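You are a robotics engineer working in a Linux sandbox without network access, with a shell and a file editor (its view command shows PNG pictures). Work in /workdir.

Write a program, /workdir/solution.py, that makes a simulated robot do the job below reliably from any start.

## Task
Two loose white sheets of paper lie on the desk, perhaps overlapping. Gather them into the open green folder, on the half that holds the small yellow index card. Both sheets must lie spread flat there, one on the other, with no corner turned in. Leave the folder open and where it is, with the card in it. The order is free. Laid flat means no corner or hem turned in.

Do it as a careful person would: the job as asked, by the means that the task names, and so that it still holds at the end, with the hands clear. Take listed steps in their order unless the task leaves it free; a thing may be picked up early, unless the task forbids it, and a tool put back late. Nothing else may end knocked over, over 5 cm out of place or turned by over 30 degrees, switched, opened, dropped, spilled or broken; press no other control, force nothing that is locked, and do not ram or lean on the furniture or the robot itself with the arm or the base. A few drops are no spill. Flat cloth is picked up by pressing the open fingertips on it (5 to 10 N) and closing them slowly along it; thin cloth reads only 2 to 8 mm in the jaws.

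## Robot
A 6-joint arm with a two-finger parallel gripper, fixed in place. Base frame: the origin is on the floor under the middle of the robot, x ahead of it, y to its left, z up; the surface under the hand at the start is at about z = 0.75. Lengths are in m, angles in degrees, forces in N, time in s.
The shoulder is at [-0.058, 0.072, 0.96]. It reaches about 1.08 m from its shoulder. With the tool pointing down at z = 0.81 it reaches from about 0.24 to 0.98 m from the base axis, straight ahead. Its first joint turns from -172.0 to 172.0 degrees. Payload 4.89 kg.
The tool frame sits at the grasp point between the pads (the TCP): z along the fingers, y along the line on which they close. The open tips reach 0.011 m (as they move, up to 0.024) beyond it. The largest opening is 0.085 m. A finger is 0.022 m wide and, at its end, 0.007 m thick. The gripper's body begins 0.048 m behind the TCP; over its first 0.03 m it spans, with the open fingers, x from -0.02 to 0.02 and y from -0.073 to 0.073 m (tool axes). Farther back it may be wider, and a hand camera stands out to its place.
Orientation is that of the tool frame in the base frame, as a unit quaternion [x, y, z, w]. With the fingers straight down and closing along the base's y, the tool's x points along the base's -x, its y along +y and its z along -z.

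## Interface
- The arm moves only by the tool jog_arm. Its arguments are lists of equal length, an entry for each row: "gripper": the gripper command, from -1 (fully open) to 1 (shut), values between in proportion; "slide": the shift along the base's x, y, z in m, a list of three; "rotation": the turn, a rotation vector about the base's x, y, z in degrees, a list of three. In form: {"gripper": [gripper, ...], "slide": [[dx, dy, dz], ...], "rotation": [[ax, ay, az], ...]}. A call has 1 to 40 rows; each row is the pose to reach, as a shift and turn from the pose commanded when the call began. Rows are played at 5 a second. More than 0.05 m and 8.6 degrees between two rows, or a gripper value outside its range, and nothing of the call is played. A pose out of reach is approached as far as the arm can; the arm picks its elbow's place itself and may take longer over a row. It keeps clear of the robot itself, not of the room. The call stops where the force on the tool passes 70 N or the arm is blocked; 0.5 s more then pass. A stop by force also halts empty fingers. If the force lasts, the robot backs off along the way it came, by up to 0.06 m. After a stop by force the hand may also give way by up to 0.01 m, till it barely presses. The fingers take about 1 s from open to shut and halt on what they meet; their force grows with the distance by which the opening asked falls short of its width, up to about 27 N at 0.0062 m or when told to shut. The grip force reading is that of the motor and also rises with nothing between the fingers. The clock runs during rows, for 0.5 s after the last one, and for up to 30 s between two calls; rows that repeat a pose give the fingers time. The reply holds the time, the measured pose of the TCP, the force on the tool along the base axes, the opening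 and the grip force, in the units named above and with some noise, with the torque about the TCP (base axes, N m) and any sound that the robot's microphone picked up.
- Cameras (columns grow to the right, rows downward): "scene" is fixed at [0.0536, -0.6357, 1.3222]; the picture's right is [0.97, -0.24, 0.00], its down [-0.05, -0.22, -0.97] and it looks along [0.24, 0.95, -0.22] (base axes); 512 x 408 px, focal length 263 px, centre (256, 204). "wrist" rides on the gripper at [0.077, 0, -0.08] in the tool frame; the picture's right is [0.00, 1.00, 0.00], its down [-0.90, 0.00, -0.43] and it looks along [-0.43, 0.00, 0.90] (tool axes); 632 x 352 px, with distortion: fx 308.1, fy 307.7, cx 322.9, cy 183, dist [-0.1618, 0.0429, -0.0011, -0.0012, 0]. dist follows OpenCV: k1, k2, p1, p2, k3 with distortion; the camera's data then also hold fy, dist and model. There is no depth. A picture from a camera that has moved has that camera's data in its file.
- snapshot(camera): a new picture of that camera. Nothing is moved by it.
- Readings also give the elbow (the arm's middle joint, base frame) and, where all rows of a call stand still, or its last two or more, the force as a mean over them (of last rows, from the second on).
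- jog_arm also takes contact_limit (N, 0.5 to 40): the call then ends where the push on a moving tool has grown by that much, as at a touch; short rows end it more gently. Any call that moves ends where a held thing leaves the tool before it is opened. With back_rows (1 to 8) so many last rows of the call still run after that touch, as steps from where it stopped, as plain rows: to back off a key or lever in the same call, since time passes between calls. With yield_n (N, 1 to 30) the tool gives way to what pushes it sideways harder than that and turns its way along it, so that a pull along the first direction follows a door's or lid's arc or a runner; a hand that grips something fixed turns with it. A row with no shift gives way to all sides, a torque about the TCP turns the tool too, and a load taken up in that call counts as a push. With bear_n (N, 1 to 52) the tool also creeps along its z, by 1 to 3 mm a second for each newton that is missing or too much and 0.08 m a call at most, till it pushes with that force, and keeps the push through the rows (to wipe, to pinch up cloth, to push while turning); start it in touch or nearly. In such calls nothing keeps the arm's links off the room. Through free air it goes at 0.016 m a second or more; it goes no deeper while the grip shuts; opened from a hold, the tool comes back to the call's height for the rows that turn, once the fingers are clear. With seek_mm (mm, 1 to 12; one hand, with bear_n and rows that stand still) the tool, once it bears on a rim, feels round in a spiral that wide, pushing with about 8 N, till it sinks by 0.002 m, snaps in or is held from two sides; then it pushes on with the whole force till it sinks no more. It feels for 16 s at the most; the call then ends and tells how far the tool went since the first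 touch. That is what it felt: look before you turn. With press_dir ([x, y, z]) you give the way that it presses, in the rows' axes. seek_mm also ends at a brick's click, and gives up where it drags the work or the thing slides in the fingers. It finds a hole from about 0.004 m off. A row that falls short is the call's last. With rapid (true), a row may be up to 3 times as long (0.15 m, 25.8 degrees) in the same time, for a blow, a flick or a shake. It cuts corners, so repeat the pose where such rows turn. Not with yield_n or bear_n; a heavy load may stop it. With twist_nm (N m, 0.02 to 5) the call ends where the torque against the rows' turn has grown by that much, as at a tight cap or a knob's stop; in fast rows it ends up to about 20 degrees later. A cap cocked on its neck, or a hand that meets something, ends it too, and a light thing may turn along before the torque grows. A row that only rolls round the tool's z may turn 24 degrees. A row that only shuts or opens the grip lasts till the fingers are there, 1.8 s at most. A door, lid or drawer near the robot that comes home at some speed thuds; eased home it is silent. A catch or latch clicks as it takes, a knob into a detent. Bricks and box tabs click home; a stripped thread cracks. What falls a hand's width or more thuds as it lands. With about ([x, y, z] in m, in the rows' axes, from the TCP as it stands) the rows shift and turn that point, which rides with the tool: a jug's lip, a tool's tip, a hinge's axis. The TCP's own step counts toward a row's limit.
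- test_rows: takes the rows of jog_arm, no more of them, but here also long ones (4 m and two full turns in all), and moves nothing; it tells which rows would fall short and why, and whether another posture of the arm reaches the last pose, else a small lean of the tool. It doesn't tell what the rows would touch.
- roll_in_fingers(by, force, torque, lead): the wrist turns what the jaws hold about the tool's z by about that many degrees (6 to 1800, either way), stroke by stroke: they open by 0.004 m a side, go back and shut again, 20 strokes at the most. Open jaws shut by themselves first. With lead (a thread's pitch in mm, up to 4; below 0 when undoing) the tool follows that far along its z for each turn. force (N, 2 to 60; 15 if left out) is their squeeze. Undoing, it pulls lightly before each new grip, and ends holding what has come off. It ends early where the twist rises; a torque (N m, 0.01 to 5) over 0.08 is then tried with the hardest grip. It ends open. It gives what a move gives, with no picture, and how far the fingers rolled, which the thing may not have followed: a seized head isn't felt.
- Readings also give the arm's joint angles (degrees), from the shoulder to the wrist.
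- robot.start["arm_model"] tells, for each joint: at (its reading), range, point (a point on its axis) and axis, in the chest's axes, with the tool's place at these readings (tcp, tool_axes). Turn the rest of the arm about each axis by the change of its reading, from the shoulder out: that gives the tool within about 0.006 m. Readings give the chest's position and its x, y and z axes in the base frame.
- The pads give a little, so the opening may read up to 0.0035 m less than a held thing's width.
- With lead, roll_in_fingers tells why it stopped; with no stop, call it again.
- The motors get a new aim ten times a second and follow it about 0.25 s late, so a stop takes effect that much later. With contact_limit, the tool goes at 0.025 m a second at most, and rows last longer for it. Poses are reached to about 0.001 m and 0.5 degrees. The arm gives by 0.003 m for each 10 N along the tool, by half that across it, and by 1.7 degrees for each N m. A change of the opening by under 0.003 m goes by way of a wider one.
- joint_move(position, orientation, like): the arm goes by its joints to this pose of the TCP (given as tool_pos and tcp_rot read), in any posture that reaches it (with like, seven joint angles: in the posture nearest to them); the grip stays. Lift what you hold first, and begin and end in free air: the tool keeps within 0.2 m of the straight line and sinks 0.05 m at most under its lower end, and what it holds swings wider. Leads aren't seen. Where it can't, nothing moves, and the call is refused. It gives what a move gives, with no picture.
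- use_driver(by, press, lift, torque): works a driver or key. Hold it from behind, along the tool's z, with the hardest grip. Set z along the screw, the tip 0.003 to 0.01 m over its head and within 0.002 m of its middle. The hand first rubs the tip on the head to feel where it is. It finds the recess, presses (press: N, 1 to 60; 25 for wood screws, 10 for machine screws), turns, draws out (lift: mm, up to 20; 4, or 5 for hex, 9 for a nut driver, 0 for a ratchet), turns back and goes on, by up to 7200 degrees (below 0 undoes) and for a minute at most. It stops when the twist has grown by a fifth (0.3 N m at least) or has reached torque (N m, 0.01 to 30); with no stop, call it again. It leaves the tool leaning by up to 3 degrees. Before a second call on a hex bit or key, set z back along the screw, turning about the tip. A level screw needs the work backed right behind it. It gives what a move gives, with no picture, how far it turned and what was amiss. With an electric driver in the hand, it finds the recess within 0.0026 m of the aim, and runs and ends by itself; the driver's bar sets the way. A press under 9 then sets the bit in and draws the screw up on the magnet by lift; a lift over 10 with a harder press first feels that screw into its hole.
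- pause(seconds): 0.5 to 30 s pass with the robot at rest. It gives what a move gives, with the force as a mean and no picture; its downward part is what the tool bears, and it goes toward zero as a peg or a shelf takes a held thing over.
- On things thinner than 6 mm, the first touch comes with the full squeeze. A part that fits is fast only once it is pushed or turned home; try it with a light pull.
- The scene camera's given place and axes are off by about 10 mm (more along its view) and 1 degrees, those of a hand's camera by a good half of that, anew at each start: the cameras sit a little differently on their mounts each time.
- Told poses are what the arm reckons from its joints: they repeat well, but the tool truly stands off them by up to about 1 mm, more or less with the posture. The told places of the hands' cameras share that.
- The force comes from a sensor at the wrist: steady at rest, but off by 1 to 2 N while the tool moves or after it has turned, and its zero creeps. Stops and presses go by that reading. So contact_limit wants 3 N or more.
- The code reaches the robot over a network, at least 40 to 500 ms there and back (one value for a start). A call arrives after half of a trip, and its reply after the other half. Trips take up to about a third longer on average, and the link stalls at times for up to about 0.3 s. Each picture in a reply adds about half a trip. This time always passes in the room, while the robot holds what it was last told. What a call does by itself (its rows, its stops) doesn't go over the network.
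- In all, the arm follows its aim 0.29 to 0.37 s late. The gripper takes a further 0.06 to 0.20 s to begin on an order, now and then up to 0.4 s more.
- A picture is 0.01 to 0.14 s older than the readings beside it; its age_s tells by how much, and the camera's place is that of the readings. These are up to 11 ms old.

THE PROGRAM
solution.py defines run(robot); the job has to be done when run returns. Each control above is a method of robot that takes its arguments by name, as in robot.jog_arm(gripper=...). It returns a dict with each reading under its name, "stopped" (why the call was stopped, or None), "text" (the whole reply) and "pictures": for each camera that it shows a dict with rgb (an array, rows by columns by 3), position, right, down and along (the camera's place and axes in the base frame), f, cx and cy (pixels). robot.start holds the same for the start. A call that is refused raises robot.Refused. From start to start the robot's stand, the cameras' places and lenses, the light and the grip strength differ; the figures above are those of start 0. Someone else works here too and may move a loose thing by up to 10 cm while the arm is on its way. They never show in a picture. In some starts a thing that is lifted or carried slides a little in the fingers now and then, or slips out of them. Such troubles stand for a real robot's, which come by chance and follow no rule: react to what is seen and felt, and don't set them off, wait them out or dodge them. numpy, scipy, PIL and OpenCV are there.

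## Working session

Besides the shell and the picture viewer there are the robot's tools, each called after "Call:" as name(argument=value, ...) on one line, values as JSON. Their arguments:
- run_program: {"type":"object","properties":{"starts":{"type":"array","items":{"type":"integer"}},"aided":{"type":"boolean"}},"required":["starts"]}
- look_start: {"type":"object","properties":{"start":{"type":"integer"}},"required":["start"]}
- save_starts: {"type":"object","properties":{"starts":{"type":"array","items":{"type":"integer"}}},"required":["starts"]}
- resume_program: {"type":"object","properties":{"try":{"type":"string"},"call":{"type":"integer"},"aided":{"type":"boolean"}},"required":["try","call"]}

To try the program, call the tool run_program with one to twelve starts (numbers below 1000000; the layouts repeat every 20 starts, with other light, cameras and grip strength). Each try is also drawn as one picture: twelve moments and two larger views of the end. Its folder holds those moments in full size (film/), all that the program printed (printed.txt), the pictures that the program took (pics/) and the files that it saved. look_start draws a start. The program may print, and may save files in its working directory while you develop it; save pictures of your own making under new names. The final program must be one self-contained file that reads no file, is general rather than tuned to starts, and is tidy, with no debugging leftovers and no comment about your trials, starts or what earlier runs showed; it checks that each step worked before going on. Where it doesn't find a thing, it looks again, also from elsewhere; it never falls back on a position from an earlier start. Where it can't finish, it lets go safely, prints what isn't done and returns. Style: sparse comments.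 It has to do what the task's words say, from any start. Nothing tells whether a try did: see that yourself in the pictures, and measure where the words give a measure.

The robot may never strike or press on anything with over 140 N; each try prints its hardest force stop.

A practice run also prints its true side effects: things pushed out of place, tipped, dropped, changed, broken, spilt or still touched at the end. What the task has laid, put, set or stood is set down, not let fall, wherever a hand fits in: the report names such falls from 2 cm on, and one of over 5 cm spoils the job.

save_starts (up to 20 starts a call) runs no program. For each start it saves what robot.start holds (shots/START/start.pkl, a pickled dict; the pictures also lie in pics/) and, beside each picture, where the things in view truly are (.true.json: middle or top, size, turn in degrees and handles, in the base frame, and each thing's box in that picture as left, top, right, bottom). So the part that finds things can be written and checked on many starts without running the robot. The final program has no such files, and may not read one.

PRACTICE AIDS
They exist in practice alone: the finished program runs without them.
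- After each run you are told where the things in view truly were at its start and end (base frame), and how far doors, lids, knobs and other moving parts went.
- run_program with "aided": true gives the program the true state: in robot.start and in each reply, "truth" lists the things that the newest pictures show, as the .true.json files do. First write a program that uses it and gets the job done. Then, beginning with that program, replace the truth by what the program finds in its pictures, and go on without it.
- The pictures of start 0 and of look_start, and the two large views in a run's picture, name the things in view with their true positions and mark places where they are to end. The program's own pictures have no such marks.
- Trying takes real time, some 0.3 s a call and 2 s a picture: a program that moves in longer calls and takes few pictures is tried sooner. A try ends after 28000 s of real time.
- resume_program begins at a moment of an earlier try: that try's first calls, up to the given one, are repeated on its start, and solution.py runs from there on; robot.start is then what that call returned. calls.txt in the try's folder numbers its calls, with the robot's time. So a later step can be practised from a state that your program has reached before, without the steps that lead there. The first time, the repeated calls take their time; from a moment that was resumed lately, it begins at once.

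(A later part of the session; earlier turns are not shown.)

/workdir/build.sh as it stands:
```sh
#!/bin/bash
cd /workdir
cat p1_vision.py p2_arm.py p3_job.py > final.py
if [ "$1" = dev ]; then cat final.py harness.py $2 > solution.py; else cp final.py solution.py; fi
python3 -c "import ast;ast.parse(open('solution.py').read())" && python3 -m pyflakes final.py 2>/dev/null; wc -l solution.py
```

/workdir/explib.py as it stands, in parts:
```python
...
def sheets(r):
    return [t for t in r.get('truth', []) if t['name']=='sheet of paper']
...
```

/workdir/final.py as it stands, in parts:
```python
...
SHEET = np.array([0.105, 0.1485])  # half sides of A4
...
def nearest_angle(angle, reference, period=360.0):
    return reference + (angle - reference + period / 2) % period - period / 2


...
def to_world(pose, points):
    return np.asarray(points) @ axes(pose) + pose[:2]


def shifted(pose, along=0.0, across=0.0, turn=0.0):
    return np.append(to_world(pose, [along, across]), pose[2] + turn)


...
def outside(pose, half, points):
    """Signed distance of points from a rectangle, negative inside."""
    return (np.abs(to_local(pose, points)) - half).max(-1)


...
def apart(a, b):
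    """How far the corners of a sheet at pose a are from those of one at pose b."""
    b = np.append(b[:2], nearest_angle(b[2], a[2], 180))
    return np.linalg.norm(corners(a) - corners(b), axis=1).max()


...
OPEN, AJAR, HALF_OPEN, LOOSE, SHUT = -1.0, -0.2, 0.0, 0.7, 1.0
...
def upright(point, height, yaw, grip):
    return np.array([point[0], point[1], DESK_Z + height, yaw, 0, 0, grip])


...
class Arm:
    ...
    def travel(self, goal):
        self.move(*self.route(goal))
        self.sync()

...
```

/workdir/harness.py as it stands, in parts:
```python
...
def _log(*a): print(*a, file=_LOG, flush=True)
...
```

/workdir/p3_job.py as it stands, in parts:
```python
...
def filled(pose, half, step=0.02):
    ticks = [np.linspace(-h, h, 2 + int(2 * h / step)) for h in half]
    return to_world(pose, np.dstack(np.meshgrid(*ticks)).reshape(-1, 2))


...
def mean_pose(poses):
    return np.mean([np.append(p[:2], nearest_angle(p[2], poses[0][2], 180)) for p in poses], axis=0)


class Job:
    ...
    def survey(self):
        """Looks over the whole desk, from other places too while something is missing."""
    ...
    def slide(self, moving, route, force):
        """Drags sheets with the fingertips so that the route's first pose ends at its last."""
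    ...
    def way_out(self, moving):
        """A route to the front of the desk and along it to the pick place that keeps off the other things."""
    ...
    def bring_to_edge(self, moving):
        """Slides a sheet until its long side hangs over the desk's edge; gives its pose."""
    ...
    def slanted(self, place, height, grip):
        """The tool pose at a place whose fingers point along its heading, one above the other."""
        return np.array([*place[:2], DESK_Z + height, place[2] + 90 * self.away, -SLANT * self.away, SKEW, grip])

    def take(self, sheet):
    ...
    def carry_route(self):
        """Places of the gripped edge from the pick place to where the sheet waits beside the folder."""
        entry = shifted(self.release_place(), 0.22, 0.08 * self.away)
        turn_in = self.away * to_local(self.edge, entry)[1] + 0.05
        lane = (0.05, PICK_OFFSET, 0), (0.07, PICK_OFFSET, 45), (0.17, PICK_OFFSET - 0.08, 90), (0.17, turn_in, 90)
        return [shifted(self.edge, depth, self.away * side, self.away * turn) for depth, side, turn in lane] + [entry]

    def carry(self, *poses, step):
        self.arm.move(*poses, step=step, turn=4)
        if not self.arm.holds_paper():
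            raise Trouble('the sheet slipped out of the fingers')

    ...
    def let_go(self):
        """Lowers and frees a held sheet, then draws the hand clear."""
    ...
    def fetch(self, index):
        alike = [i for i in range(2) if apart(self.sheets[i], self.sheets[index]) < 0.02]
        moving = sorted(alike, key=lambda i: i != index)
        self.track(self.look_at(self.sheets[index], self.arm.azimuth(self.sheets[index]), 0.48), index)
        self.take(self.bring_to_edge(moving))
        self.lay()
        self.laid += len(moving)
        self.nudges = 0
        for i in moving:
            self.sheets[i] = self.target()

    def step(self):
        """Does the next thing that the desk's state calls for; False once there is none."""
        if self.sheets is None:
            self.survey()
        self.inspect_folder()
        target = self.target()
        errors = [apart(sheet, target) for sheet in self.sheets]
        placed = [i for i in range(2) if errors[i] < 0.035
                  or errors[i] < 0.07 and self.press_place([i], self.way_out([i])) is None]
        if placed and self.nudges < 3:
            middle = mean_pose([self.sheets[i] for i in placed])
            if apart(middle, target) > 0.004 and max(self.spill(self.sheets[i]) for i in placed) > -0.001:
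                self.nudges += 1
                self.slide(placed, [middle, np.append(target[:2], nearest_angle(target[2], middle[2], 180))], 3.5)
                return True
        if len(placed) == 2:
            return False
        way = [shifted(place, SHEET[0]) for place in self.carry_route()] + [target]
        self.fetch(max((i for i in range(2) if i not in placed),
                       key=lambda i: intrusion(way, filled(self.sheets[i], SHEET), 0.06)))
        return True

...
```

```bash
cd /workdir && awk '/FAULT/{f=1} f' runs/011_start21/log.txt | cut -c1-230 | grep -v "^    #" | grep -v "misfit.*0.00000" | grep -v "^track"
```

```text
FAULT slip 0.11
!! TROUBLE in lay the sheet slipped out of the fingers
!! TROUBLE in fetch the sheet slipped out of the fingers
let_go []
survey []
  pic 12 #64  S(0.4955 0.6400 -19.5) top 0.754 op 1.00 S(0.8140 0.3585 -42.5) top 0.751 op 1.00 fold [0.407, 0.714] -19.0
  pic 13 #66  S(0.4955 0.6400 -19.5) top 0.754 op 1.00 S(0.8140 0.3585 -42.5) top 0.751 op 1.00 fold [0.407, 0.714] -19.0
  pic 14 #68  S(0.4955 0.6400 -19.5) top 0.754 op 1.00 S(0.8140 0.3585 -42.5) top 0.751 op 1.00 fold [0.407, 0.714] -19.0
  est (0.8131 0.3567 -42.4) (0.4950 0.6379 -19.5) target (0.4076 0.7111 -19.0) edge (0.2615 0.2014 45.0)
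inspect_folder []
  pic 15 #71  S(0.4955 0.6400 -19.5) top 0.754 op 1.00 S(0.8140 0.3585 -42.5) top 0.751 op 1.00 fold [0.407, 0.714] -19.0 card [0.407, 0.714] -45.0
  est (0.8131 0.3567 -42.4) (0.4950 0.6380 -19.6) target (0.4078 0.7107 -19.0) edge (0.2615 0.2014 45.0)
  est (0.8131 0.3567 -42.4) (0.4950 0.6380 -19.6) target (0.4078 0.7107 -19.0) edge (0.2615 0.2014 45.0)
fetch [1]
  pic 16 #74  S(0.4955 0.6400 -19.5) top 0.754 op 1.00 S(0.8140 0.3585 -42.5) top 0.751 op 1.00 fold [0.407, 0.714] -19.0 card [0.407, 0.714] -45.0
  est (0.8131 0.3574 -42.5) (0.4951 0.6387 -19.4) target (0.4078 0.7107 -19.0) edge (0.2615 0.2014 45.0)
slide [[1], [[0.495, 0.639, -19.443], [0.684, 0.574, -19.443], [0.421, 0.226, -19.443], [0.636, 0.01, 44.969]], 6]
  pic 17 #76  S(0.4955 0.6400 -19.5) top 0.754 op 1.00 S(0.8140 0.3585 -42.5) top 0.751 op 1.00 fold [0.407, 0.714] -19.0 card [0.407, 0.714] -45.0
  pic 18 #87  S(0.6350 0.0115 44.8) top 0.751 op 1.00 S(0.8168 0.3560 -42.0) top 0.751 op 1.00 fold [0.408, 0.714] -19.0
    misfit m=0.005: 0.00008
  est (0.8131 0.3574 -42.5) (0.6342 0.0100 44.8) target (0.4078 0.7107 -19.0) edge (0.2615 0.2014 45.0)
slide [[1], [[0.634, 0.01, 44.797], [0.587, -0.038, 45.025]], 6]
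  pic 19 #89  S(0.6350 0.0115 44.8) top 0.751 op 1.00 S(0.8168 0.3560 -42.0) top 0.751 op 1.00 fold [0.408, 0.714] -19.0
  pic 20 #98  S(0.5885 -0.0370 44.8) top 0.751 op 1.00 S(0.8168 0.3560 -42.0) top 0.751 op 1.00 fold [0.408, 0.714] -19.0
    misfit m=0.005: 0.00008
  est (0.8131 0.3574 -42.5) (0.5874 -0.0388 44.8) target (0.4078 0.7107 -19.0) edge (0.2619 0.2021 45.0)
take [[0.587, -0.039, 44.828]]
lay []
  pic 21 #107  S(0.5870 0.5648 -20.4) top 0.802 op 0.98 S(0.8168 0.3560 -42.0) top 0.751 op 1.00 fold [0.408, 0.714] -19.0 card [0.407, 0.714] -45.0
    trailing [ 0.0025  0.0002 -0.0115]
let_go []
inspect_folder []
  pic 22 #118  S(0.4105 0.7120 -19.5) top 0.754 op 1.00 S(0.8168 0.3560 -42.0) top 0.751 op 1.00 fold [0.408, 0.714] -19.0 card [0.407, 0.714] -45.0
  est (0.8131 0.3574 -42.5) (0.4101 0.7101 -19.6) target (0.4082 0.7108 -19.1) edge (0.2612 0.2014 45.0)
  est (0.8131 0.3574 -42.5) (0.4101 0.7101 -19.6) target (0.4082 0.7108 -19.1) edge (0.2612 0.2014 45.0)
fetch [0]
  pic 23 #121  S(0.4105 0.7120 -19.5) top 0.754 op 1.00 S(0.8168 0.3560 -42.0) top 0.751 op 1.00 fold [0.408, 0.714] -19.0
  est (0.8161 0.3541 -42.0) (0.4101 0.7101 -19.6) target (0.4082 0.7108 -19.1) edge (0.2612 0.2014 45.0)
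slide [[0], [[0.816, 0.354, -41.979], [0.816, 0.354, -41.979], [0.597, 0.05, -41.979], [0.636, 0.011, 45.018]], 6]
  pic 24 #123  S(0.4105 0.7120 -19.5) top 0.754 op 1.00 S(0.8168 0.3560 -42.0) top 0.751 op 1.00 fold [0.408, 0.714] -19.0
  pic 25 #133  S(0.4105 0.7120 -19.5) top 0.754 op 1.00 S(0.6322 0.0113 45.0) top 0.751 op 1.00 fold [0.408, 0.714] -19.0
  est (0.6313 0.0093 45.1) (0.4101 0.7101 -19.6) target (0.4082 0.7108 -19.1) edge (0.2612 0.2014 45.0)
slide [[0], [[0.631, 0.009, 45.12], [0.587, -0.038, 45.006]], 6]
  pic 26 #135  S(0.4105 0.7120 -19.5) top 0.754 op 1.00 S(0.6322 0.0113 45.0) top 0.751 op 1.00 fold [0.408, 0.714] -19.0
  pic 27 #144  S(0.4105 0.7120 -19.5) top 0.754 op 1.00 S(0.5880 -0.0355 45.2) top 0.751 op 1.00 fold [0.408, 0.714] -19.0
  est (0.5868 -0.0372 45.2) (0.4101 0.7101 -19.6) target (0.4082 0.7108 -19.1) edge (0.2619 0.2020 45.0)
take [[0.587, -0.037, 45.178]]
lay []
  pic 28 #153  S(0.4105 0.7120 -19.5) top 0.754 op 1.00 S(0.5867 0.5648 -20.4) top 0.803 op 0.98 fold [0.408, 0.714] -19.0 card [0.407, 0.714] -45.0
    trailing [ 0.0016 -0.0004  0.1286]
FAULT slip 0.06
!! TROUBLE in lay the sheet slipped out of the fingers
!! TROUBLE in fetch the sheet slipped out of the fingers
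let_go []
survey []
  pic 29 #165  S(0.4100 0.7120 -19.5) top 0.754 op 1.00 S(0.4535 0.6725 -20.1) top 0.755 op 1.00 fold [0.408, 0.714] -19.0
  pic 30 #167  S(0.4100 0.7120 -19.5) top 0.754 op 1.00 S(0.4535 0.6725 -20.1) top 0.755 op 1.00 fold [0.408, 0.714] -19.0
  pic 31 #169  S(0.4100 0.7120 -19.5) top 0.754 op 1.00 S(0.4535 0.6725 -20.1) top 0.755 op 1.00 fold [0.408, 0.714] -19.0
  est (0.4092 0.7103 -19.4) (0.4530 0.6706 -20.1) target (0.4082 0.7108 -19.1) edge (0.2612 0.2013 45.0)
inspect_folder []
  pic 32 #172  S(0.4100 0.7120 -19.5) top 0.754 op 1.00 S(0.4535 0.6725 -20.1) top 0.755 op 1.00 fold [0.408, 0.714] -19.0 card [0.407, 0.714] -45.0
  est (0.4094 0.7103 -19.5) (0.4525 0.6711 -20.1) target (0.4083 0.7119 -18.8) edge (0.2612 0.2013 45.0)
  est (0.4094 0.7103 -19.5) (0.4525 0.6711 -20.1) target (0.4083 0.7119 -18.8) edge (0.2612 0.2013 45.0)
fetch [1]
  pic 33 #175  S(0.4100 0.7120 -19.5) top 0.754 op 1.00 S(0.4535 0.6725 -20.1) top 0.755 op 1.00 fold [0.408, 0.714] -19.0 card [0.407, 0.714] -45.0
  est (0.4091 0.7104 -19.3) (0.4530 0.6709 -20.1) target (0.4083 0.7119 -18.8) edge (0.2612 0.2013 45.0)
slide [[1], [[0.453, 0.671, -20.099], [0.642, 0.606, -20.099], [0.447, 0.199, -20.099], [0.636, 0.01, 44.993]], 6]
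  pic 34 #177  S(0.4100 0.7120 -19.5) top 0.754 op 1.00 S(0.4535 0.6725 -20.1) top 0.755 op 1.00 fold [0.408, 0.714] -19.0 card [0.407, 0.714] -45.0
  pic 35 #188  S(0.4193 0.7125 -22.7) top 0.755 op 1.00 S(0.6340 0.0115 44.8) top 0.751 op 1.00 fold [0.408, 0.714] -19.0
    misfit m=0.005: 0.00008
  est (0.4091 0.7104 -19.3) (0.6330 0.0098 44.7) target (0.4083 0.7119 -18.8) edge (0.2612 0.2013 45.0)
slide [[1], [[0.633, 0.01, 44.678], [0.587, -0.038, 45.019]], 6]
  pic 36 #190  S(0.4193 0.7125 -22.7) top 0.755 op 1.00 S(0.6340 0.0115 44.8) top 0.751 op 1.00 fold [0.408, 0.714] -19.0
  pic 37 #199  S(0.4193 0.7125 -22.7) top 0.755 op 1.00 S(0.5877 -0.0370 45.3) top 0.751 op 1.00 fold [0.408, 0.714] -19.0
    misfit m=0.005: 0.00008
  est (0.4091 0.7104 -19.3) (0.5871 -0.0387 45.2) target (0.4083 0.7119 -18.8) edge (0.2619 0.2022 45.0)
take [[0.587, -0.039, 45.198]]
lay []
  pic 38 #208  S(0.4193 0.7125 -22.7) top 0.755 op 1.00 S(0.5873 0.5663 -19.8) top 0.802 op 0.97 fold [0.408, 0.714] -19.0 card [0.407, 0.714] -45.0
    trailing [ 0.0018 -0.0009  0.4859]
let_go []
inspect_folder []
  pic 39 #219  S(0.4183 0.7130 -22.1) top 0.755 op 1.00 S(0.4090 0.7130 -19.2) top 0.755 op 1.00 fold [0.407, 0.714] -19.0 card [0.407, 0.714] -45.0
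  est (0.4182 0.7106 -22.2) (0.4088 0.7110 -19.2) target (0.4084 0.7104 -19.1) edge (0.2620 0.2017 44.9)
  est (0.4182 0.7106 -22.2) (0.4088 0.7110 -19.2) target (0.4084 0.7104 -19.1) edge (0.2620 0.2017 44.9)
slide [[0, 1], [[0.413, 0.711, 159.301], [0.408, 0.71, 160.942]], 3.5]
  pic 40 #221  S(0.4183 0.7130 -22.1) top 0.755 op 1.00 S(0.4090 0.7130 -19.2) top 0.755 op 1.00 fold [0.407, 0.714] -19.0 card [0.407, 0.714] -45.0
inspect_folder []
  pic 41 #230  S(0.4133 0.7117 -20.8) top 0.754 op 1.00 S(0.4037 0.7115 -17.8) top 0.755 op 1.00 fold [0.407, 0.714] -19.0 card [0.407, 0.714] -45.0
  est (0.4132 0.7098 -20.7) (0.4037 0.7103 -17.8) target (0.4083 0.7106 -19.1) edge (0.2620 0.2017 44.9)
  est (0.4132 0.7098 -20.7) (0.4037 0.7103 -17.8) target (0.4083 0.7106 -19.1) edge (0.2620 0.2017 44.9)
```

View /workdir/runs/011_start21/film.png

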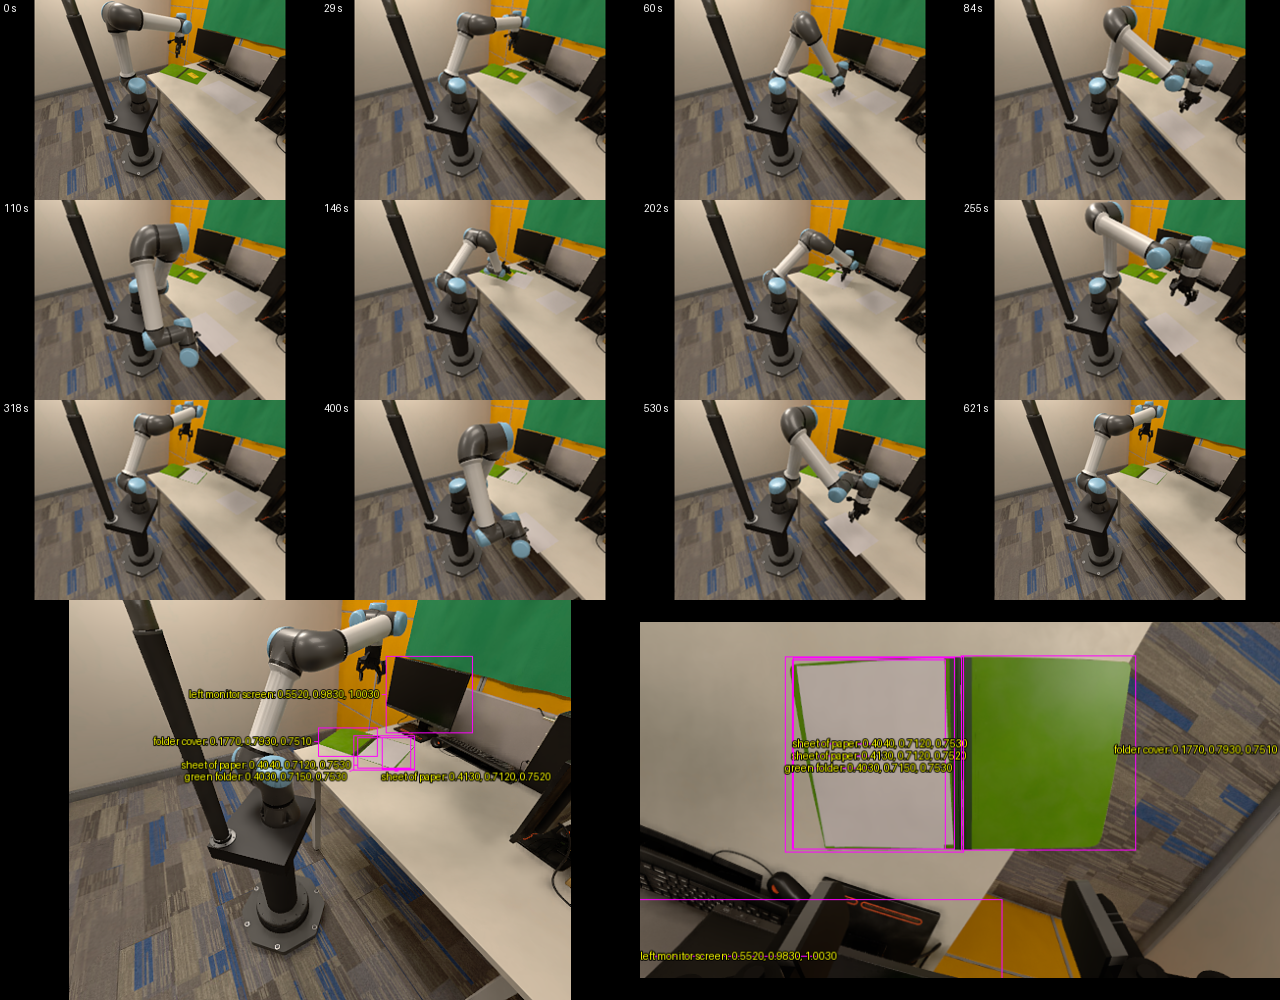

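```bash
cd /workdir && python3 - <<'EOF'
s=open('p3_job.py').read()
s=s.replace('''        self.take(self.bring_to_edge(moving))
''','''        if outside(self.folder, self.folder_half, filled(self.sheets[index], SHEET)).min() < -0.02:
            self.slide(moving, self.way_out(moving), 6)  # the folder is inspected again before the next sheet goes in
            return
        self.take(self.bring_to_edge(moving))
''')
s=s.replace('''        if placed and self.nudges < 3:
''','''        if apart(*self.sheets) > 0.02:
            self.laid = len(placed)
        if placed and self.nudges < 3:
''')
open('p3_job.py','w').write(s)
EOF
cat > f_overlap.py <<'EOF'

# set-up: lay one sheet partly over the other, push the pair back, then run the program afresh
_OFF = (0.06, 0.05, 22)
_run2 = _run
def _run(p):
    j = Job(p); j.survey()
    a = int(np.argmin([np.linalg.norm(s[:2] - j.folder[:2]) for s in j.sheets])); b = 1 - a
    j.bring_to_edge([a])
    B = shifted(j.edge, 0.20, -0.06, -90); j.sheets[b][2] = nearest_angle(j.sheets[b][2], B[2], 180)
    j.slide([b], [j.sheets[b], B], 6)
    j.take(j.sheets[a])
    lane = j.carry_route()[:3]
    lane[2] = shifted(j.edge, 0.17, -0.36, -90)
    goal = shifted(shifted(B, *_OFF), -0.104)
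    j.carry(*[j.slanted(q, 0.048, SHUT) for q in lane + [goal]], step=0.02)
    j.let_go()
    j.survey()
    mid = mean_pose(j.sheets); end = np.append(to_world(j.edge, [0.42, -0.10]), mid[2] + 10)
    j.slide([0, 1], [mid, end], 6)
    j.arm.travel(upright(np.array([0.26, 0.5]), 0.3, 60, OPEN))
    _log('FAULT set-up done')
    p.start = {**p.start, **p.last}
    _run2(p)
EOF
./build.sh dev f_overlap.py
```

```text
973 solution.py
```

Call:
run_program(starts=[22], aided=true)

```text
start 22: the program ran to its end; ended at 655 s after 335 calls; force stops 0; side effects: sheet on the floor; picture: runs/012_start22/film.png
truly, at the start (base frame, m): sheet of paper middle [0.633, 0.47, 0.751], its own corners [[0.455, 0.433, 0.75], [0.608, 0.29, 0.75], [0.811, 0.508, 0.752], [0.657, 0.651, 0.751]], 100% lying open; open folder top [0.372, 0.679, 0.751], turned -19.0 degrees; sheet of paper middle [0.778, 0.323, 0.751], its own corners [[0.601, 0.285, 0.75], [0.756, 0.143, 0.75], [0.956, 0.362, 0.751], [0.801, 0.504, 0.752]], 100% lying open; right monitor power key middle [0.824, 0.024, 0.866], slid to -0.0 (shut 0.0, open 0.002); right monitor brighter key middle [0.844, 0.041, 0.867], slid to -0.0 (shut 0.0, open 0.002); right monitor dimmer key middle [0.86, 0.055, 0.868], slid to -0.0 (shut 0.0, open 0.002)
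truly, at the end (base frame, m): sheet of paper middle [0.358, 0.269, 0.75], its own corners [[0.177, 0.25, 0.75], [0.316, 0.092, 0.75], [0.539, 0.289, 0.751], [0.4, 0.446, 0.75]], 100% lying open; open folder top [0.295, 0.648, 0.751], turned -38.0 degrees; sheet of paper middle [0.386, -0.081, 0.002], its own corners [[0.323, -0.234, 0.002], [0.519, -0.204, 0.001], [0.457, 0.086, 0.0], [0.252, 0.042, 0.0]], 100% lying open
truly, parts that move: right monitor power key slides from 0 (shut) to 2 (open) mm: -0 at the start, -0 to -0 on the way, -0 at the end; right monitor brighter key slides from 0 (shut) to 2 (open) mm: -0 at the start, -0 to -0 on the way, -0 at the end; right monitor dimmer key slides from 0 (shut) to 2 (open) mm: -0 at the start, -0 to -0 on the way, -0 at the end; folder cover turns from 0 (shut) to 180 (open) degrees: 180 at the start, 180 to 180 on the way, 180 at the end; left monitor screen turns from 0 (shut) to 12 (open) degrees: 0 at the start, 0 to 0 on the way, 0 at the end; left monitor dimmer key slides from 0 (shut) to 2 (open) mm: -0 at the start, -0 to -0 on the way, -0 at the end; left monitor brighter key slides from 0 (shut) to 2 (open) mm: -0 at the start, -0 to -0 on the way, -0 at the end; left monitor power key slides from 0 (shut) to 2 (open) mm: -0 at the start, -0 to -0 on the way, -0 at the end
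Setback: a sheet is not where it was expected.
Setback: a sheet is not where it was expected.
Setback: a move fell short (out of reach).
Setback: a sheet is not where it was expected.
Setback: a sheet is not where it was expected.
Setback: a sheet is not where it was expected.
Setback: a sheet is not where it was expected.
Setback: a sheet is not where it was expected.
Not done: the sheets do not both lie in the folder.
```

```bash
cd /workdir && cat runs/012_start22/log.txt | cut -c1-200 | grep -v "^    #" | grep -v "misfit.*0.00000" | grep -v "^track" | sed 's/top 0.75[0-9] op 1.00//g' | head -120
```

```text
survey []
  pic 0 #2  S(0.6328 0.4705 -43.0)  S(0.7785 0.3235 -42.5)  fold [0.372, 0.679] -19.0
  pic 1 #4  S(0.6328 0.4705 -43.0)  S(0.7785 0.3235 -42.5)  fold [0.372, 0.679] -19.0
  pic 2 #6  S(0.6328 0.4705 -43.0)  S(0.7785 0.3235 -42.5)  fold [0.372, 0.679] -19.0
measure_folder []
  pic 3 #9  S(0.6328 0.4705 -43.0)  S(0.7785 0.3235 -42.5)  fold [0.372, 0.679] -19.0 card [0.372, 0.679] -45.0
  pic 4 #12  S(0.6328 0.4705 -43.0)  S(0.7785 0.3235 -42.5)  fold [0.372, 0.679] -19.0 card [0.372, 0.679] -45.0
  est (0.6319 0.4717 -42.9) (0.7781 0.3245 -42.4) target (0.3715 0.6785 -18.9) edge (0.2279 0.1687 45.1)
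slide [[0], [[0.632, 0.472, -42.872], [0.618, 0.486, -42.872], [0.357, 0.224, -42.872], [0.603, -0.021, 45.12]], 6]
  pic 5 #14  S(0.6328 0.4705 -43.0)  S(0.7785 0.3235 -42.5)  fold [0.372, 0.679] -19.0 card [0.372, 0.679] -45.0
  pic 6 #25  S(0.6023 -0.0215 44.7)  S(0.7785 0.3235 -42.5)  fold [0.372, 0.679] -19.0
    misfit m=0.005: 0.00008
  est (0.6027 -0.0203 44.8) (0.7779 0.3245 -42.4) target (0.3715 0.6785 -18.9) edge (0.2279 0.1687 45.1)
slide [[0], [[0.603, -0.02, 44.83], [0.554, -0.071, 45.123]], 6]
  pic 7 #27  S(0.6023 -0.0215 44.7)  S(0.7785 0.3235 -42.5)  fold [0.372, 0.679] -19.0
  pic 8 #36  S(0.5528 -0.0715 45.3)  S(0.7785 0.3235 -42.5)  fold [0.372, 0.679] -19.0
  est (0.5534 -0.0703 45.5) (0.7779 0.3245 -42.4) target (0.3715 0.6785 -18.9) edge (0.2280 0.1688 45.1)
slide [[1], [[0.778, 0.324, -42.433], [0.411, 0.267, -44.871]], 6]
  pic 9 #38  S(0.5528 -0.0715 45.3)  S(0.7785 0.3235 -42.5)  fold [0.372, 0.679] -19.0
take [[0.553, -0.07, 45.48]]
let_go []
survey []
  pic 10 #61  S(0.4858 0.2602 -24.1)  S(0.4120 0.2665 -44.8)  fold [0.372, 0.679] -19.0
  pic 11 #63  S(0.4858 0.2602 -24.1)  S(0.4120 0.2665 -44.8)  fold [0.372, 0.679] -19.0
  pic 12 #65  S(0.4858 0.2602 -24.1)  S(0.4120 0.2665 -44.8)  fold [0.372, 0.679] -19.0
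  est (0.4855 0.2612 -24.0) (0.4111 0.2665 -44.6) target (0.3715 0.6785 -18.9) edge (0.2272 0.1680 45.1)
slide [[0, 1], [[0.448, 0.264, 145.711], [0.594, 0.395, 155.711]], 6]
  pic 13 #67  S(0.4858 0.2602 -24.1)  S(0.4120 0.2665 -44.8)  fold [0.372, 0.679] -19.0
FAULT set-up done
survey []
  pic 14 #76  S(0.6320 0.3975 -14.9)  S(0.5580 0.3910 -35.5)  fold [0.372, 0.679] -19.0
  pic 15 #78  S(0.6320 0.3975 -14.9)  S(0.5580 0.3910 -35.5)  fold [0.372, 0.679] -19.0
  pic 16 #80  S(0.6320 0.3975 -14.9)  S(0.5580 0.3910 -35.5)  fold [0.372, 0.679] -19.0
  pic 17 #82  S(0.6320 0.3975 -14.9)  S(0.5580 0.3910 -35.5)  fold [0.372, 0.679] -19.0
measure_folder []
  pic 18 #86  S(0.6320 0.3975 -14.9)  S(0.5580 0.3910 -35.5)  fold [0.372, 0.679] -19.0 card [0.372, 0.679] -45.0
  pic 19 #89  S(0.6320 0.3975 -14.9)  S(0.5580 0.3910 -35.5)  fold [0.372, 0.679] -19.0 card [0.372, 0.679] -45.0
  est (0.6311 0.3982 -14.8) (0.5569 0.3921 -35.4) target (0.3715 0.6783 -18.9) edge (0.2277 0.1684 45.1)
inspect_folder []
  pic 20 #92  S(0.6320 0.3975 -14.9)  S(0.5580 0.3910 -35.5)  fold [0.372, 0.679] -19.0 card [0.372, 0.679] -45.0
  est (0.6311 0.3982 -14.8) (0.5569 0.3921 -35.4) target (0.3715 0.6782 -18.9) edge (0.2277 0.1684 45.1)
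fetch [1]
  pic 21 #95  S(0.6320 0.3975 -14.9)  S(0.5580 0.3910 -35.5)  fold [0.372, 0.679] -19.0
  est (0.6313 0.3985 -14.7) (0.5573 0.3923 -35.4) target (0.3715 0.6782 -18.9) edge (0.2277 0.1684 45.1)
slide [[1], [[0.557, 0.392, -35.384], [0.557, 0.392, -35.384], [0.267, 0.313, -35.384], [0.603, -0.022, 45.107]], 6]
  pic 22 #97  S(0.6320 0.3975 -14.9)  S(0.5580 0.3910 -35.5)  fold [0.372, 0.679] -19.0 card [0.372, 0.679] -45.0
  pic 23 #108  S(0.6115 0.0525 64.7)  S(0.6035 -0.0220 43.6)  fold [0.295, 0.648] -38.0
    misfit m=0.005: 0.03760
!! TROUBLE in track a sheet is not where it was expected
  est (0.6313 0.3985 -14.7) (0.6028 -0.0218 45.1) target (0.3715 0.6782 -18.9) edge (0.2277 0.1684 45.1)
!! TROUBLE in fetch a sheet is not where it was expected
let_go []
survey []
  pic 24 #112  S(0.6115 0.0525 64.7)  S(0.6035 -0.0220 43.6)  fold [0.295, 0.648] -38.0
  pic 25 #114  S(0.6115 0.0525 64.7)  S(0.6035 -0.0220 43.6)  fold [0.295, 0.648] -38.0
  pic 26 #116  S(0.6115 0.0525 64.7)  S(0.6035 -0.0220 43.6)  fold [0.295, 0.648] -38.0
  pic 27 #118  S(0.6115 0.0525 64.7)  S(0.6035 -0.0220 43.6)  fold [0.295, 0.648] -38.0
  est (0.6114 0.0533 64.8) (0.6039 -0.0210 43.8) target (0.3715 0.6782 -18.9) edge (0.2277 0.1684 45.1)
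inspect_folder []
  pic 28 #121  S(0.6115 0.0525 64.7)  S(0.6035 -0.0220 43.6)  fold [0.295, 0.648] -38.0 card [0.295, 0.648] -64.0
  pic 29 #124  S(0.6115 0.0525 64.7)  S(0.6035 -0.0220 43.6)  fold [0.295, 0.648] -38.0 card [0.295, 0.648] -64.0
  est (0.6114 0.0533 64.8) (0.6039 -0.0210 43.8) target (0.2946 0.6476 -38.3) edge (0.2277 0.1684 45.1)
fetch [0]
  pic 30 #127  S(0.6115 0.0525 64.7)  S(0.6035 -0.0220 43.6)  fold [0.295, 0.648] -38.0
  est (0.6111 0.0535 64.7) (0.6037 -0.0209 43.7) target (0.2946 0.6476 -38.3) edge (0.2277 0.1684 45.1)
slide [[0], [[0.611, 0.053, 64.742], [0.611, 0.053, 64.742], [0.569, 0.011, 64.742], [0.603, -0.022, 45.107]], 6]
  pic 31 #129  S(0.6115 0.0525 64.7)  S(0.6035 -0.0220 43.6)  fold [0.295, 0.648] -38.0
  pic 32 #138  S(0.6015 -0.0227 45.5)  S(0.5737 -0.0882 26.5)  fold [0.295, 0.648] -38.0
    misfit m=0.005: 0.00700
!! TROUBLE in track a sheet is not where it was expected
  est (0.6028 -0.0218 45.1) (0.6037 -0.0209 43.7) target (0.2946 0.6476 -38.3) edge (0.2277 0.1684 45.1)
!! TROUBLE in fetch a sheet is not where it was expected
let_go []
survey []
  pic 33 #142  S(0.6015 -0.0227 45.5)  S(0.5737 -0.0882 26.5)  fold [0.295, 0.648] -38.0
  pic 34 #144  S(0.6015 -0.0227 45.5)  S(0.5737 -0.0882 26.5)  fold [0.295, 0.648] -38.0
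  pic 35 #146  S(0.6015 -0.0227 45.5)  S(0.5737 -0.0882 26.5)  fold [0.295, 0.648] -38.0
  pic 36 #148  S(0.6015 -0.0227 45.5)  S(0.5737 -0.0882 26.5)  fold [0.295, 0.648] -38.0
  est (0.6015 -0.0215 45.5) (0.5741 -0.0870 26.7) target (0.2946 0.6476 -38.3) edge (0.2277 0.1684 45.1)
inspect_folder []
  pic 37 #151  S(0.6015 -0.0227 45.5)  S(0.5737 -0.0882 26.5)  fold [0.295, 0.648] -38.0 card [0.295, 0.648] -64.0
  est (0.6015 -0.0215 45.5) (0.5741 -0.0870 26.7) target (0.2945 0.6475 -38.3) edge (0.2277 0.1684 45.1)
fetch [0]
  pic 38 #154  S(0.6015 -0.0227 45.5)  S(0.5737 -0.0882 26.5)  fold [0.295, 0.648] -38.0
  est (0.6018 -0.0215 45.6) (0.5746 -0.0870 27.1) target (0.2945 0.6475 -38.3) edge (0.2277 0.1684 45.1)
slide [[0], [[0.602, -0.022, 45.572], [0.553, -0.071, 45.107]], 6]
  pic 39 #156  S(0.6015 -0.0227 45.5)  S(0.5737 -0.0882 26.5)  fold [0.295, 0.648] -38.0
  pic 40 #165  S(0.5540 -0.0717 44.9)  S(0.5328 -0.1295 24.1) top 0.754 op 0.94 fold [0.295, 0.648] -38.0
  est (0.5541 -0.0704 45.1) (0.5309 -0.1303 23.9) target (0.2945 0.6475 -38.3) edge (0.2277 0.1684 45.1)
take [[0.554, -0.07, 45.078]]
lay []
!! TROUBLE in lay a move fell short (out of reach)
!! TROUBLE in fetch a move fell short (out of reach)
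let_go []
!! TROUBLE in let_go a move fell short (out of reach)
let_go []
!! TROUBLE in let_go a move fell short (out of reach)
let_go []
!! TROUBLE in let_go a move fell short (out of reach)
survey []
  pic 41 #183  S(0.3580 0.2692 -48.6)  S(0.3878 -0.0775 10.5) top 0.019 op 1.00 fold [0.295, 0.648] -38.0
  pic 42 #185  S(0.3580 0.2692 -48.6)  S(0.3878 -0.0775 10.5) top 0.019 op 1.00 fold [0.295, 0.648] -38.0
  pic 43 #187  S(0.3580 0.2692 -48.6)  S(0.3878 -0.0775 10.5) top 0.019 op 1.00 fold [0.295, 0.648] -38.0
  pic 44 #189  S(0.3580 0.2692 -48.6)  S(0.3878 -0.0775 10.5) top 0.019 op 1.00 fold [0.295, 0.648] -38.0
  pic 45 #191  S(0.3580 0.2692 -48.6)  S(0.3878 -0.0775 10.5) top 0.019 op 1.00 fold [0.295, 0.648] -38.0
  pic 46 #193  S(0.3580 0.2692 -48.6)  S(0.3878 -0.0775 10.5) top 0.019 op 1.00 fold [0.295, 0.648] -38.0
  pic 47 #195  S(0.3580 0.2692 -48.6)  S(0.3878 -0.0775 10.5) top 0.019 op 1.00 fold [0.295, 0.648] -38.0
  pic 48 #197  S(0.3580 0.2692 -48.6)  S(0.3878 -0.0775 10.5) top 0.019 op 1.00 fold [0.295, 0.648] -38.0
  pic 49 #199  S(0.3580 0.2692 -48.6)  S(0.3878 -0.0775 10.5) top 0.019 op 1.00 fold [0.295, 0.648] -38.0
  pic 50 #201  S(0.3580 0.2692 -48.6)  S(0.3878 -0.0775 10.5) top 0.019 op 1.00 fold [0.295, 0.648] -38.0
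  pic 51 #203  S(0.3580 0.2692 -48.6)  S(0.3878 -0.0775 10.5) top 0.019 op 1.00 fold [0.295, 0.648] -38.0
  est (0.3574 0.2698 -48.5) (0.3572 0.2699 -48.6) target (0.2945 0.6475 -38.3) edge (0.2277 0.1682 45.1)
inspect_folder []
  pic 52 #206  S(0.3580 0.2692 -48.6)  S(0.3878 -0.0775 10.5) top 0.019 op 1.00 fold [0.295, 0.648] -38.0 card [0.295, 0.648] -64.0
  est (0.3574 0.2698 -48.5) (0.3572 0.2699 -48.6) target (0.2944 0.6474 -38.3) edge (0.2277 0.1682 45.1)
fetch [0]
  pic 53 #209  S(0.3580 0.2692 -48.6)  S(0.3878 -0.0775 10.5) top 0.019 op 1.00 fold [0.295, 0.648] -38.0
    misfit m=0.005: 0.00323
!! TROUBLE in track a sheet is not where it was expected
  est (0.3574 0.2698 -48.5) (0.3572 0.2699 -48.6) target (0.2944 0.6474 -38.3) edge (0.2277 0.1682 45.1)
```

View /workdir/runs/012_start22/film.png

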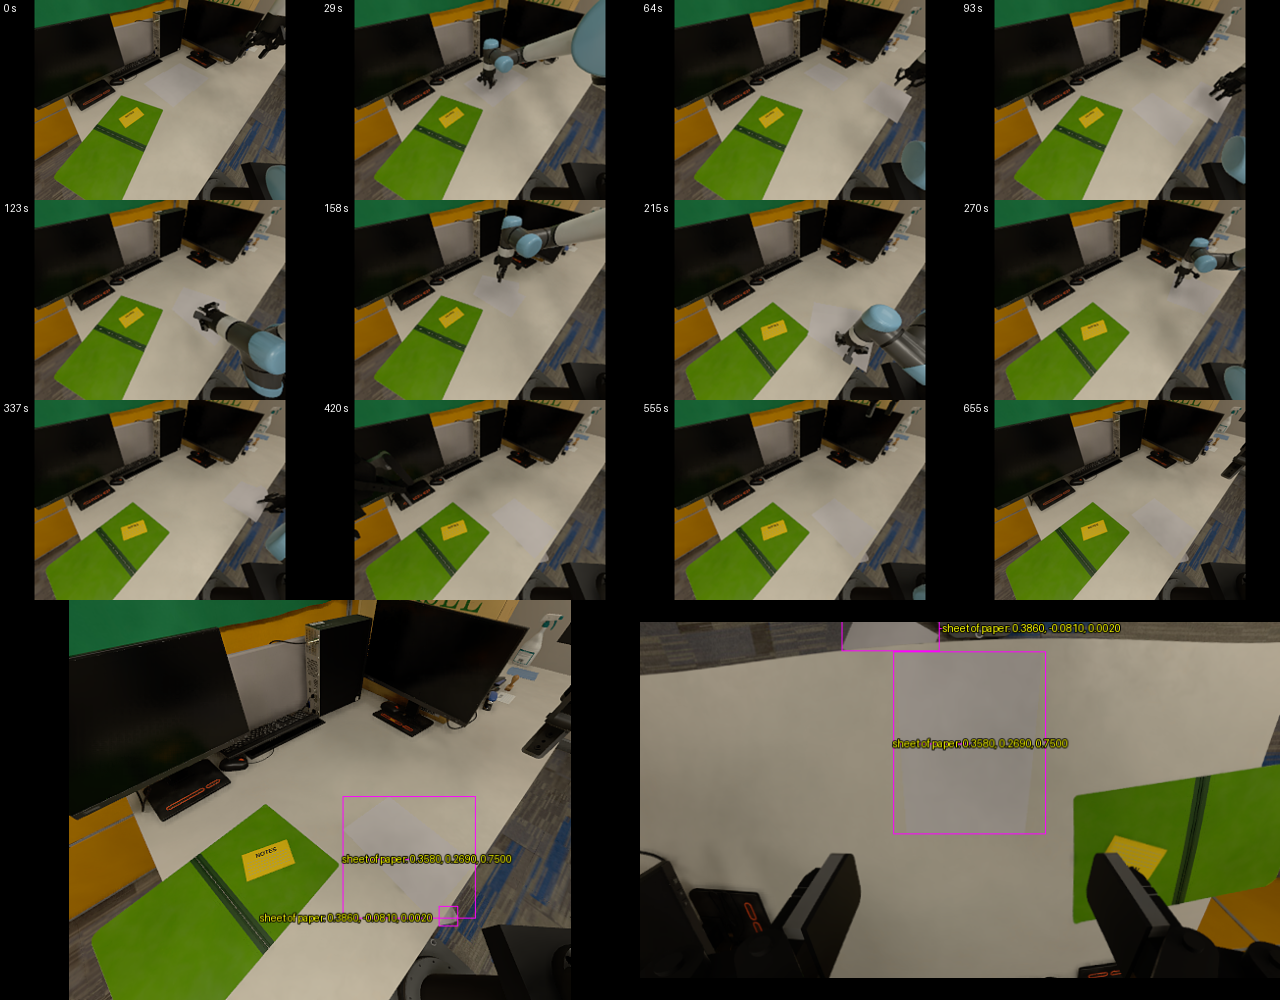

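```bash
cd /workdir && awk '/pic 22/{f=1} /pic 23/{f=0} f' runs/012_start22/log.txt | cut -c1-200; awk '/pic 40/{f=1} /pic 41/{f=0} f' runs/012_start22/log.txt | cut -c1-260; cat kin.py; python3 rv.py 3 012_start22:52,53,53r,21r,23r,40r
```

```text
  pic 22 #97  S(0.6320 0.3975 -14.9) top 0.752 op 1.00 S(0.5580 0.3910 -35.5) top 0.751 op 1.00 fold [0.372, 0.679] -19.0 card [0.372, 0.679] -45.0
    misfit m=0.012: 0.00000
    #98 t=205.6 8 [0.4874, 0.4029, 0.7897] F [-1.5, -0.2, -2.1] op 0.0424 j [30, 30, 0, 109, 139, 90, 65]    
    #99 t=207.4 7 [0.4873, 0.4029, 0.7727] F [-0.4, 0.8, 0.9] op 0.0424 j [30, 32, 0, 109, 141, 90, 65] {'contact_limit': 3} stopped in row 6: the force on the tool changed by as much as was aske  
    #100 t=208.7 3 [0.4872, 0.403, 0.7726] F [-1.3, 0.0, 7.2] op 0.0428 j [30, 32, 0, 109, 141, 90, 65] {'bear_n': 6}   
    #101 t=214.8 27 [0.2206, 0.2923, 0.7728] F [-0.2, 1.9, 7.2] op 0.0428 j [37, 9, 0, 150, 159, 90, 67] {'bear_n': 6}   
    #102 t=220.6 26 [0.396, 0.0849, 0.7728] F [0.5, 1.2, 6.1] op 0.0424 j [-9, 10, 0, 148, 158, 90, -18] {'bear_n': 6}   
    #103 t=226.5 26 [0.5799, -0.0893, 0.7727] F [0.1, 1.5, 6.0] op 0.0428 j [-24, 27, 0, 119, 146, 90, -69] {'bear_n': 6}   
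    #104 t=227.7 3 [0.5806, -0.089, 0.7843] F [1.0, 0.4, 0.9] op 0.0424 j [-24, 25, 0, 119, 145, 90, -69]    
    #105 t=229.4 5 [0.5802, -0.0888, 0.8791] F [1.4, 0.7, 0.8] op 0.0424 j [-24, 15, 0, 115, 130, 90, -69]    
    #107 t=232.2 10 [0.5794, -0.0448, 1.049] F [1.1, 0.6, 0.8] op 0.0852 j [-20, 3, 0, 101, 104, 90, -65]    
  pic 40 #165  S(0.5540 -0.0717 44.9) top 0.754 op 1.00 S(0.5328 -0.1295 24.1) top 0.754 op 0.94 fold [0.295, 0.648] -38.0
track [0]
    misfit m=0.005: 0.00000
  est (0.5541 -0.0704 45.1) (0.5309 -0.1303 23.9) target (0.2945 0.6475 -38.3) edge (0.2277 0.1684 45.1)
take [[0.554, -0.07, 45.078]]
    #166 t=333.2 26 [0.4371, -0.1871, 0.79] F [0.6, -2.1, -0.8] op 0.0508 j [-62, 29, 0, 115, 98, 64, -41]    
    #167 t=334.6 4 [0.4413, -0.1835, 0.7564] F [1.5, -2.2, -0.9] op 0.0508 j [-61, 34, 0, 116, 102, 63, -41]    
    #168 t=337.1 9 [0.4958, -0.1294, 0.7561] F [1.1, -2.1, -0.7] op 0.0508 j [-52, 34, 0, 116, 107, 57, -34]    
    #169 t=338.7 5 [0.4957, -0.1293, 0.7935] F [1.3, -2.0, -1.0] op 0.0508 j [-52, 29, 0, 115, 102, 57, -34]    
    #170 t=341.8 12 [0.4854, -0.1388, 0.7904] F [1.6, -2.1, -0.6] op 0.0012 j [-54, 30, 0, 116, 101, 58, -35]    
lay []
    #171 t=346.8 21 [0.5647, -0.0254, 0.798] F [1.2, -1.9, -2.6] op 0.0012 j [-40, 39, 0, 146, 213, 44, 63]    
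    #172 t=351.6 21 [0.4053, 0.2313, 0.798] F [0.7, -0.7, -2.5] op 0.0012 j [31, 48, 0, 150, 245, 118, 141]    
    #173 t=354.4 21 [0.2803, 0.3563, 0.7978] F [1.4, -1.4, -2.6] op 0.0012 j [65, 38, 0, 142, 204, 138, 175]   REACH 
!! TROUBLE in lay a move fell short (out of reach)
!! TROUBLE in fetch a move fell short (out of reach)
let_go []
    #174 t=355.6 3 [0.2805, 0.3558, 0.7844] F [0.9, -1.2, -2.2] op 0.0012 j [64, 40, 0, 142, 207, 137, 175]    
    #175 t=357.5 5 [0.2804, 0.3559, 0.7844] F [0.6, -1.4, -1.6] op 0.0132 j [64, 40, 0, 142, 207, 137, 175]    
    #176 t=358.5 7 [0.2777, 0.3602, 0.7853] F [0.9, -0.8, -2.0] op 0.0132 j [65, 40, 0, 142, 206, 137, 175]   REACH 
!! TROUBLE in let_go a move fell short (out of reach)
let_go []
    #177 t=359.8 3 [0.2775, 0.3604, 0.7851] F [0.8, -1.0, -2.1] op 0.0132 j [65, 40, 0, 142, 206, 138, 175]    
    #178 t=360.9 7 [0.2743, 0.364, 0.7862] F [0.8, -1.2, -1.6] op 0.0132 j [66, 40, 0, 141, 206, 138, 175]   REACH 
!! TROUBLE in let_go a move fell short (out of reach)
let_go []
    #179 t=362.1 3 [0.2743, 0.3639, 0.7863] F [1.0, -1.0, -2.4] op 0.0132 j [66, 40, 0, 142, 206, 138, 175]    
    #180 t=363.2 7 [0.2709, 0.3684, 0.7874] F [0.8, -0.6, -2.6] op 0.0132 j [66, 40, 0, 141, 205, 138, 176]   REACH 
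!! TROUBLE in let_go a move fell short (out of reach)
survey []
    #181 t=368.6 21 [0.2905, 0.4011, 1.0403] F [0.3, -0.9, 0.0] op 0.0492 j [31, -16, 0, 127, 125, 67, 67]    
    #182 t=373.5 21 [0.3083, 0.4339, 1.1995] F [2.5, 0.2, 1.8] op 0.0852 j [45, -1, 0, 82, 82, 90, -16]    
import pickle, numpy as np
from explib import *
from scipy.optimize import least_squares
d=pickle.load(open('shots/2/start.pkl','rb')); M=d['arm_model']; C=np.array(d['chest position'])
IDX=[0,1,3,4,5,6]
def fk(q,allp=False):
    R=Rot.identity(); t=np.zeros(3); pts=[]
    for qi,i in zip(q,IDX):
        p=R.apply(M['point'][i])+t; ax=R.apply(M['axis'][i]); pts.append(p+C)
        r=Rot.from_rotvec(ax/np.linalg.norm(ax)*np.radians(qi-M['at'][i]))
        R=r*R; t=r.apply(t-p)+p
    P=R.apply(M['tcp'])+t+C; RR=R*Rot.from_matrix(np.array(M['tool_axes']).T)
    return (P,RR,pts) if allp else (P,RR)
def ik(p,R,q0):
    def f(q):
        P,RR=fk(q); return np.r_[(P-p)*5,(RR*R.inv()).as_rotvec()]
    s=least_squares(f,q0); return s.x,s.cost
def path(keys,q0,n=8):
    q=np.array(q0,float)
    for (p0,h0,pi0,s),(p1,h1,pi1,_) in zip(keys,keys[1:]):
        for t in np.linspace(0,1,n):
            q,c=ik(np.array(p0)*(1-t)+np.array(p1)*t,slant(h0*(1-t)+h1*t,pi0*(1-t)+pi1*t,s),q)
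        P,_,pts=fk(q,True)
        print(np.round(P,2),np.round(q),'%.0e'%c,'w1',np.round(pts[3],2),np.round(pts[4],2),'w2',np.round(pts[5],2))
if __name__=='__main__':
  n,t=hd(45),hd(-45)
  for T in (0.45,0.38):
    for s in (1,-1):
        print('pull',T,s)
        e=n*0.26+t*T+Z*0.79
        path([(e,45,45,s),(e,45,45,s),(n*0.40+t*T+Z*0.79,45,45,s),(n*0.42+t*0.15+Z*0.79,45,45,s),([0.38,0.45,0.8],-19,45,s),([0.48,0.58,0.8],-19,45,s),([0.28,0.71,0.785],-19,45,s)],[-70,9,135,119,51,-37 if s==1 else 143])
  print('short')
  path([(e,45,45,1),(e,45,45,1),(n*0.40+t*T+Z*1.0,45,45,1),([0.38,0.45,1.0],71,45,1),([0.33,0.55,0.785],71,45,1)],[-70,9,135,119,51,-37])
```

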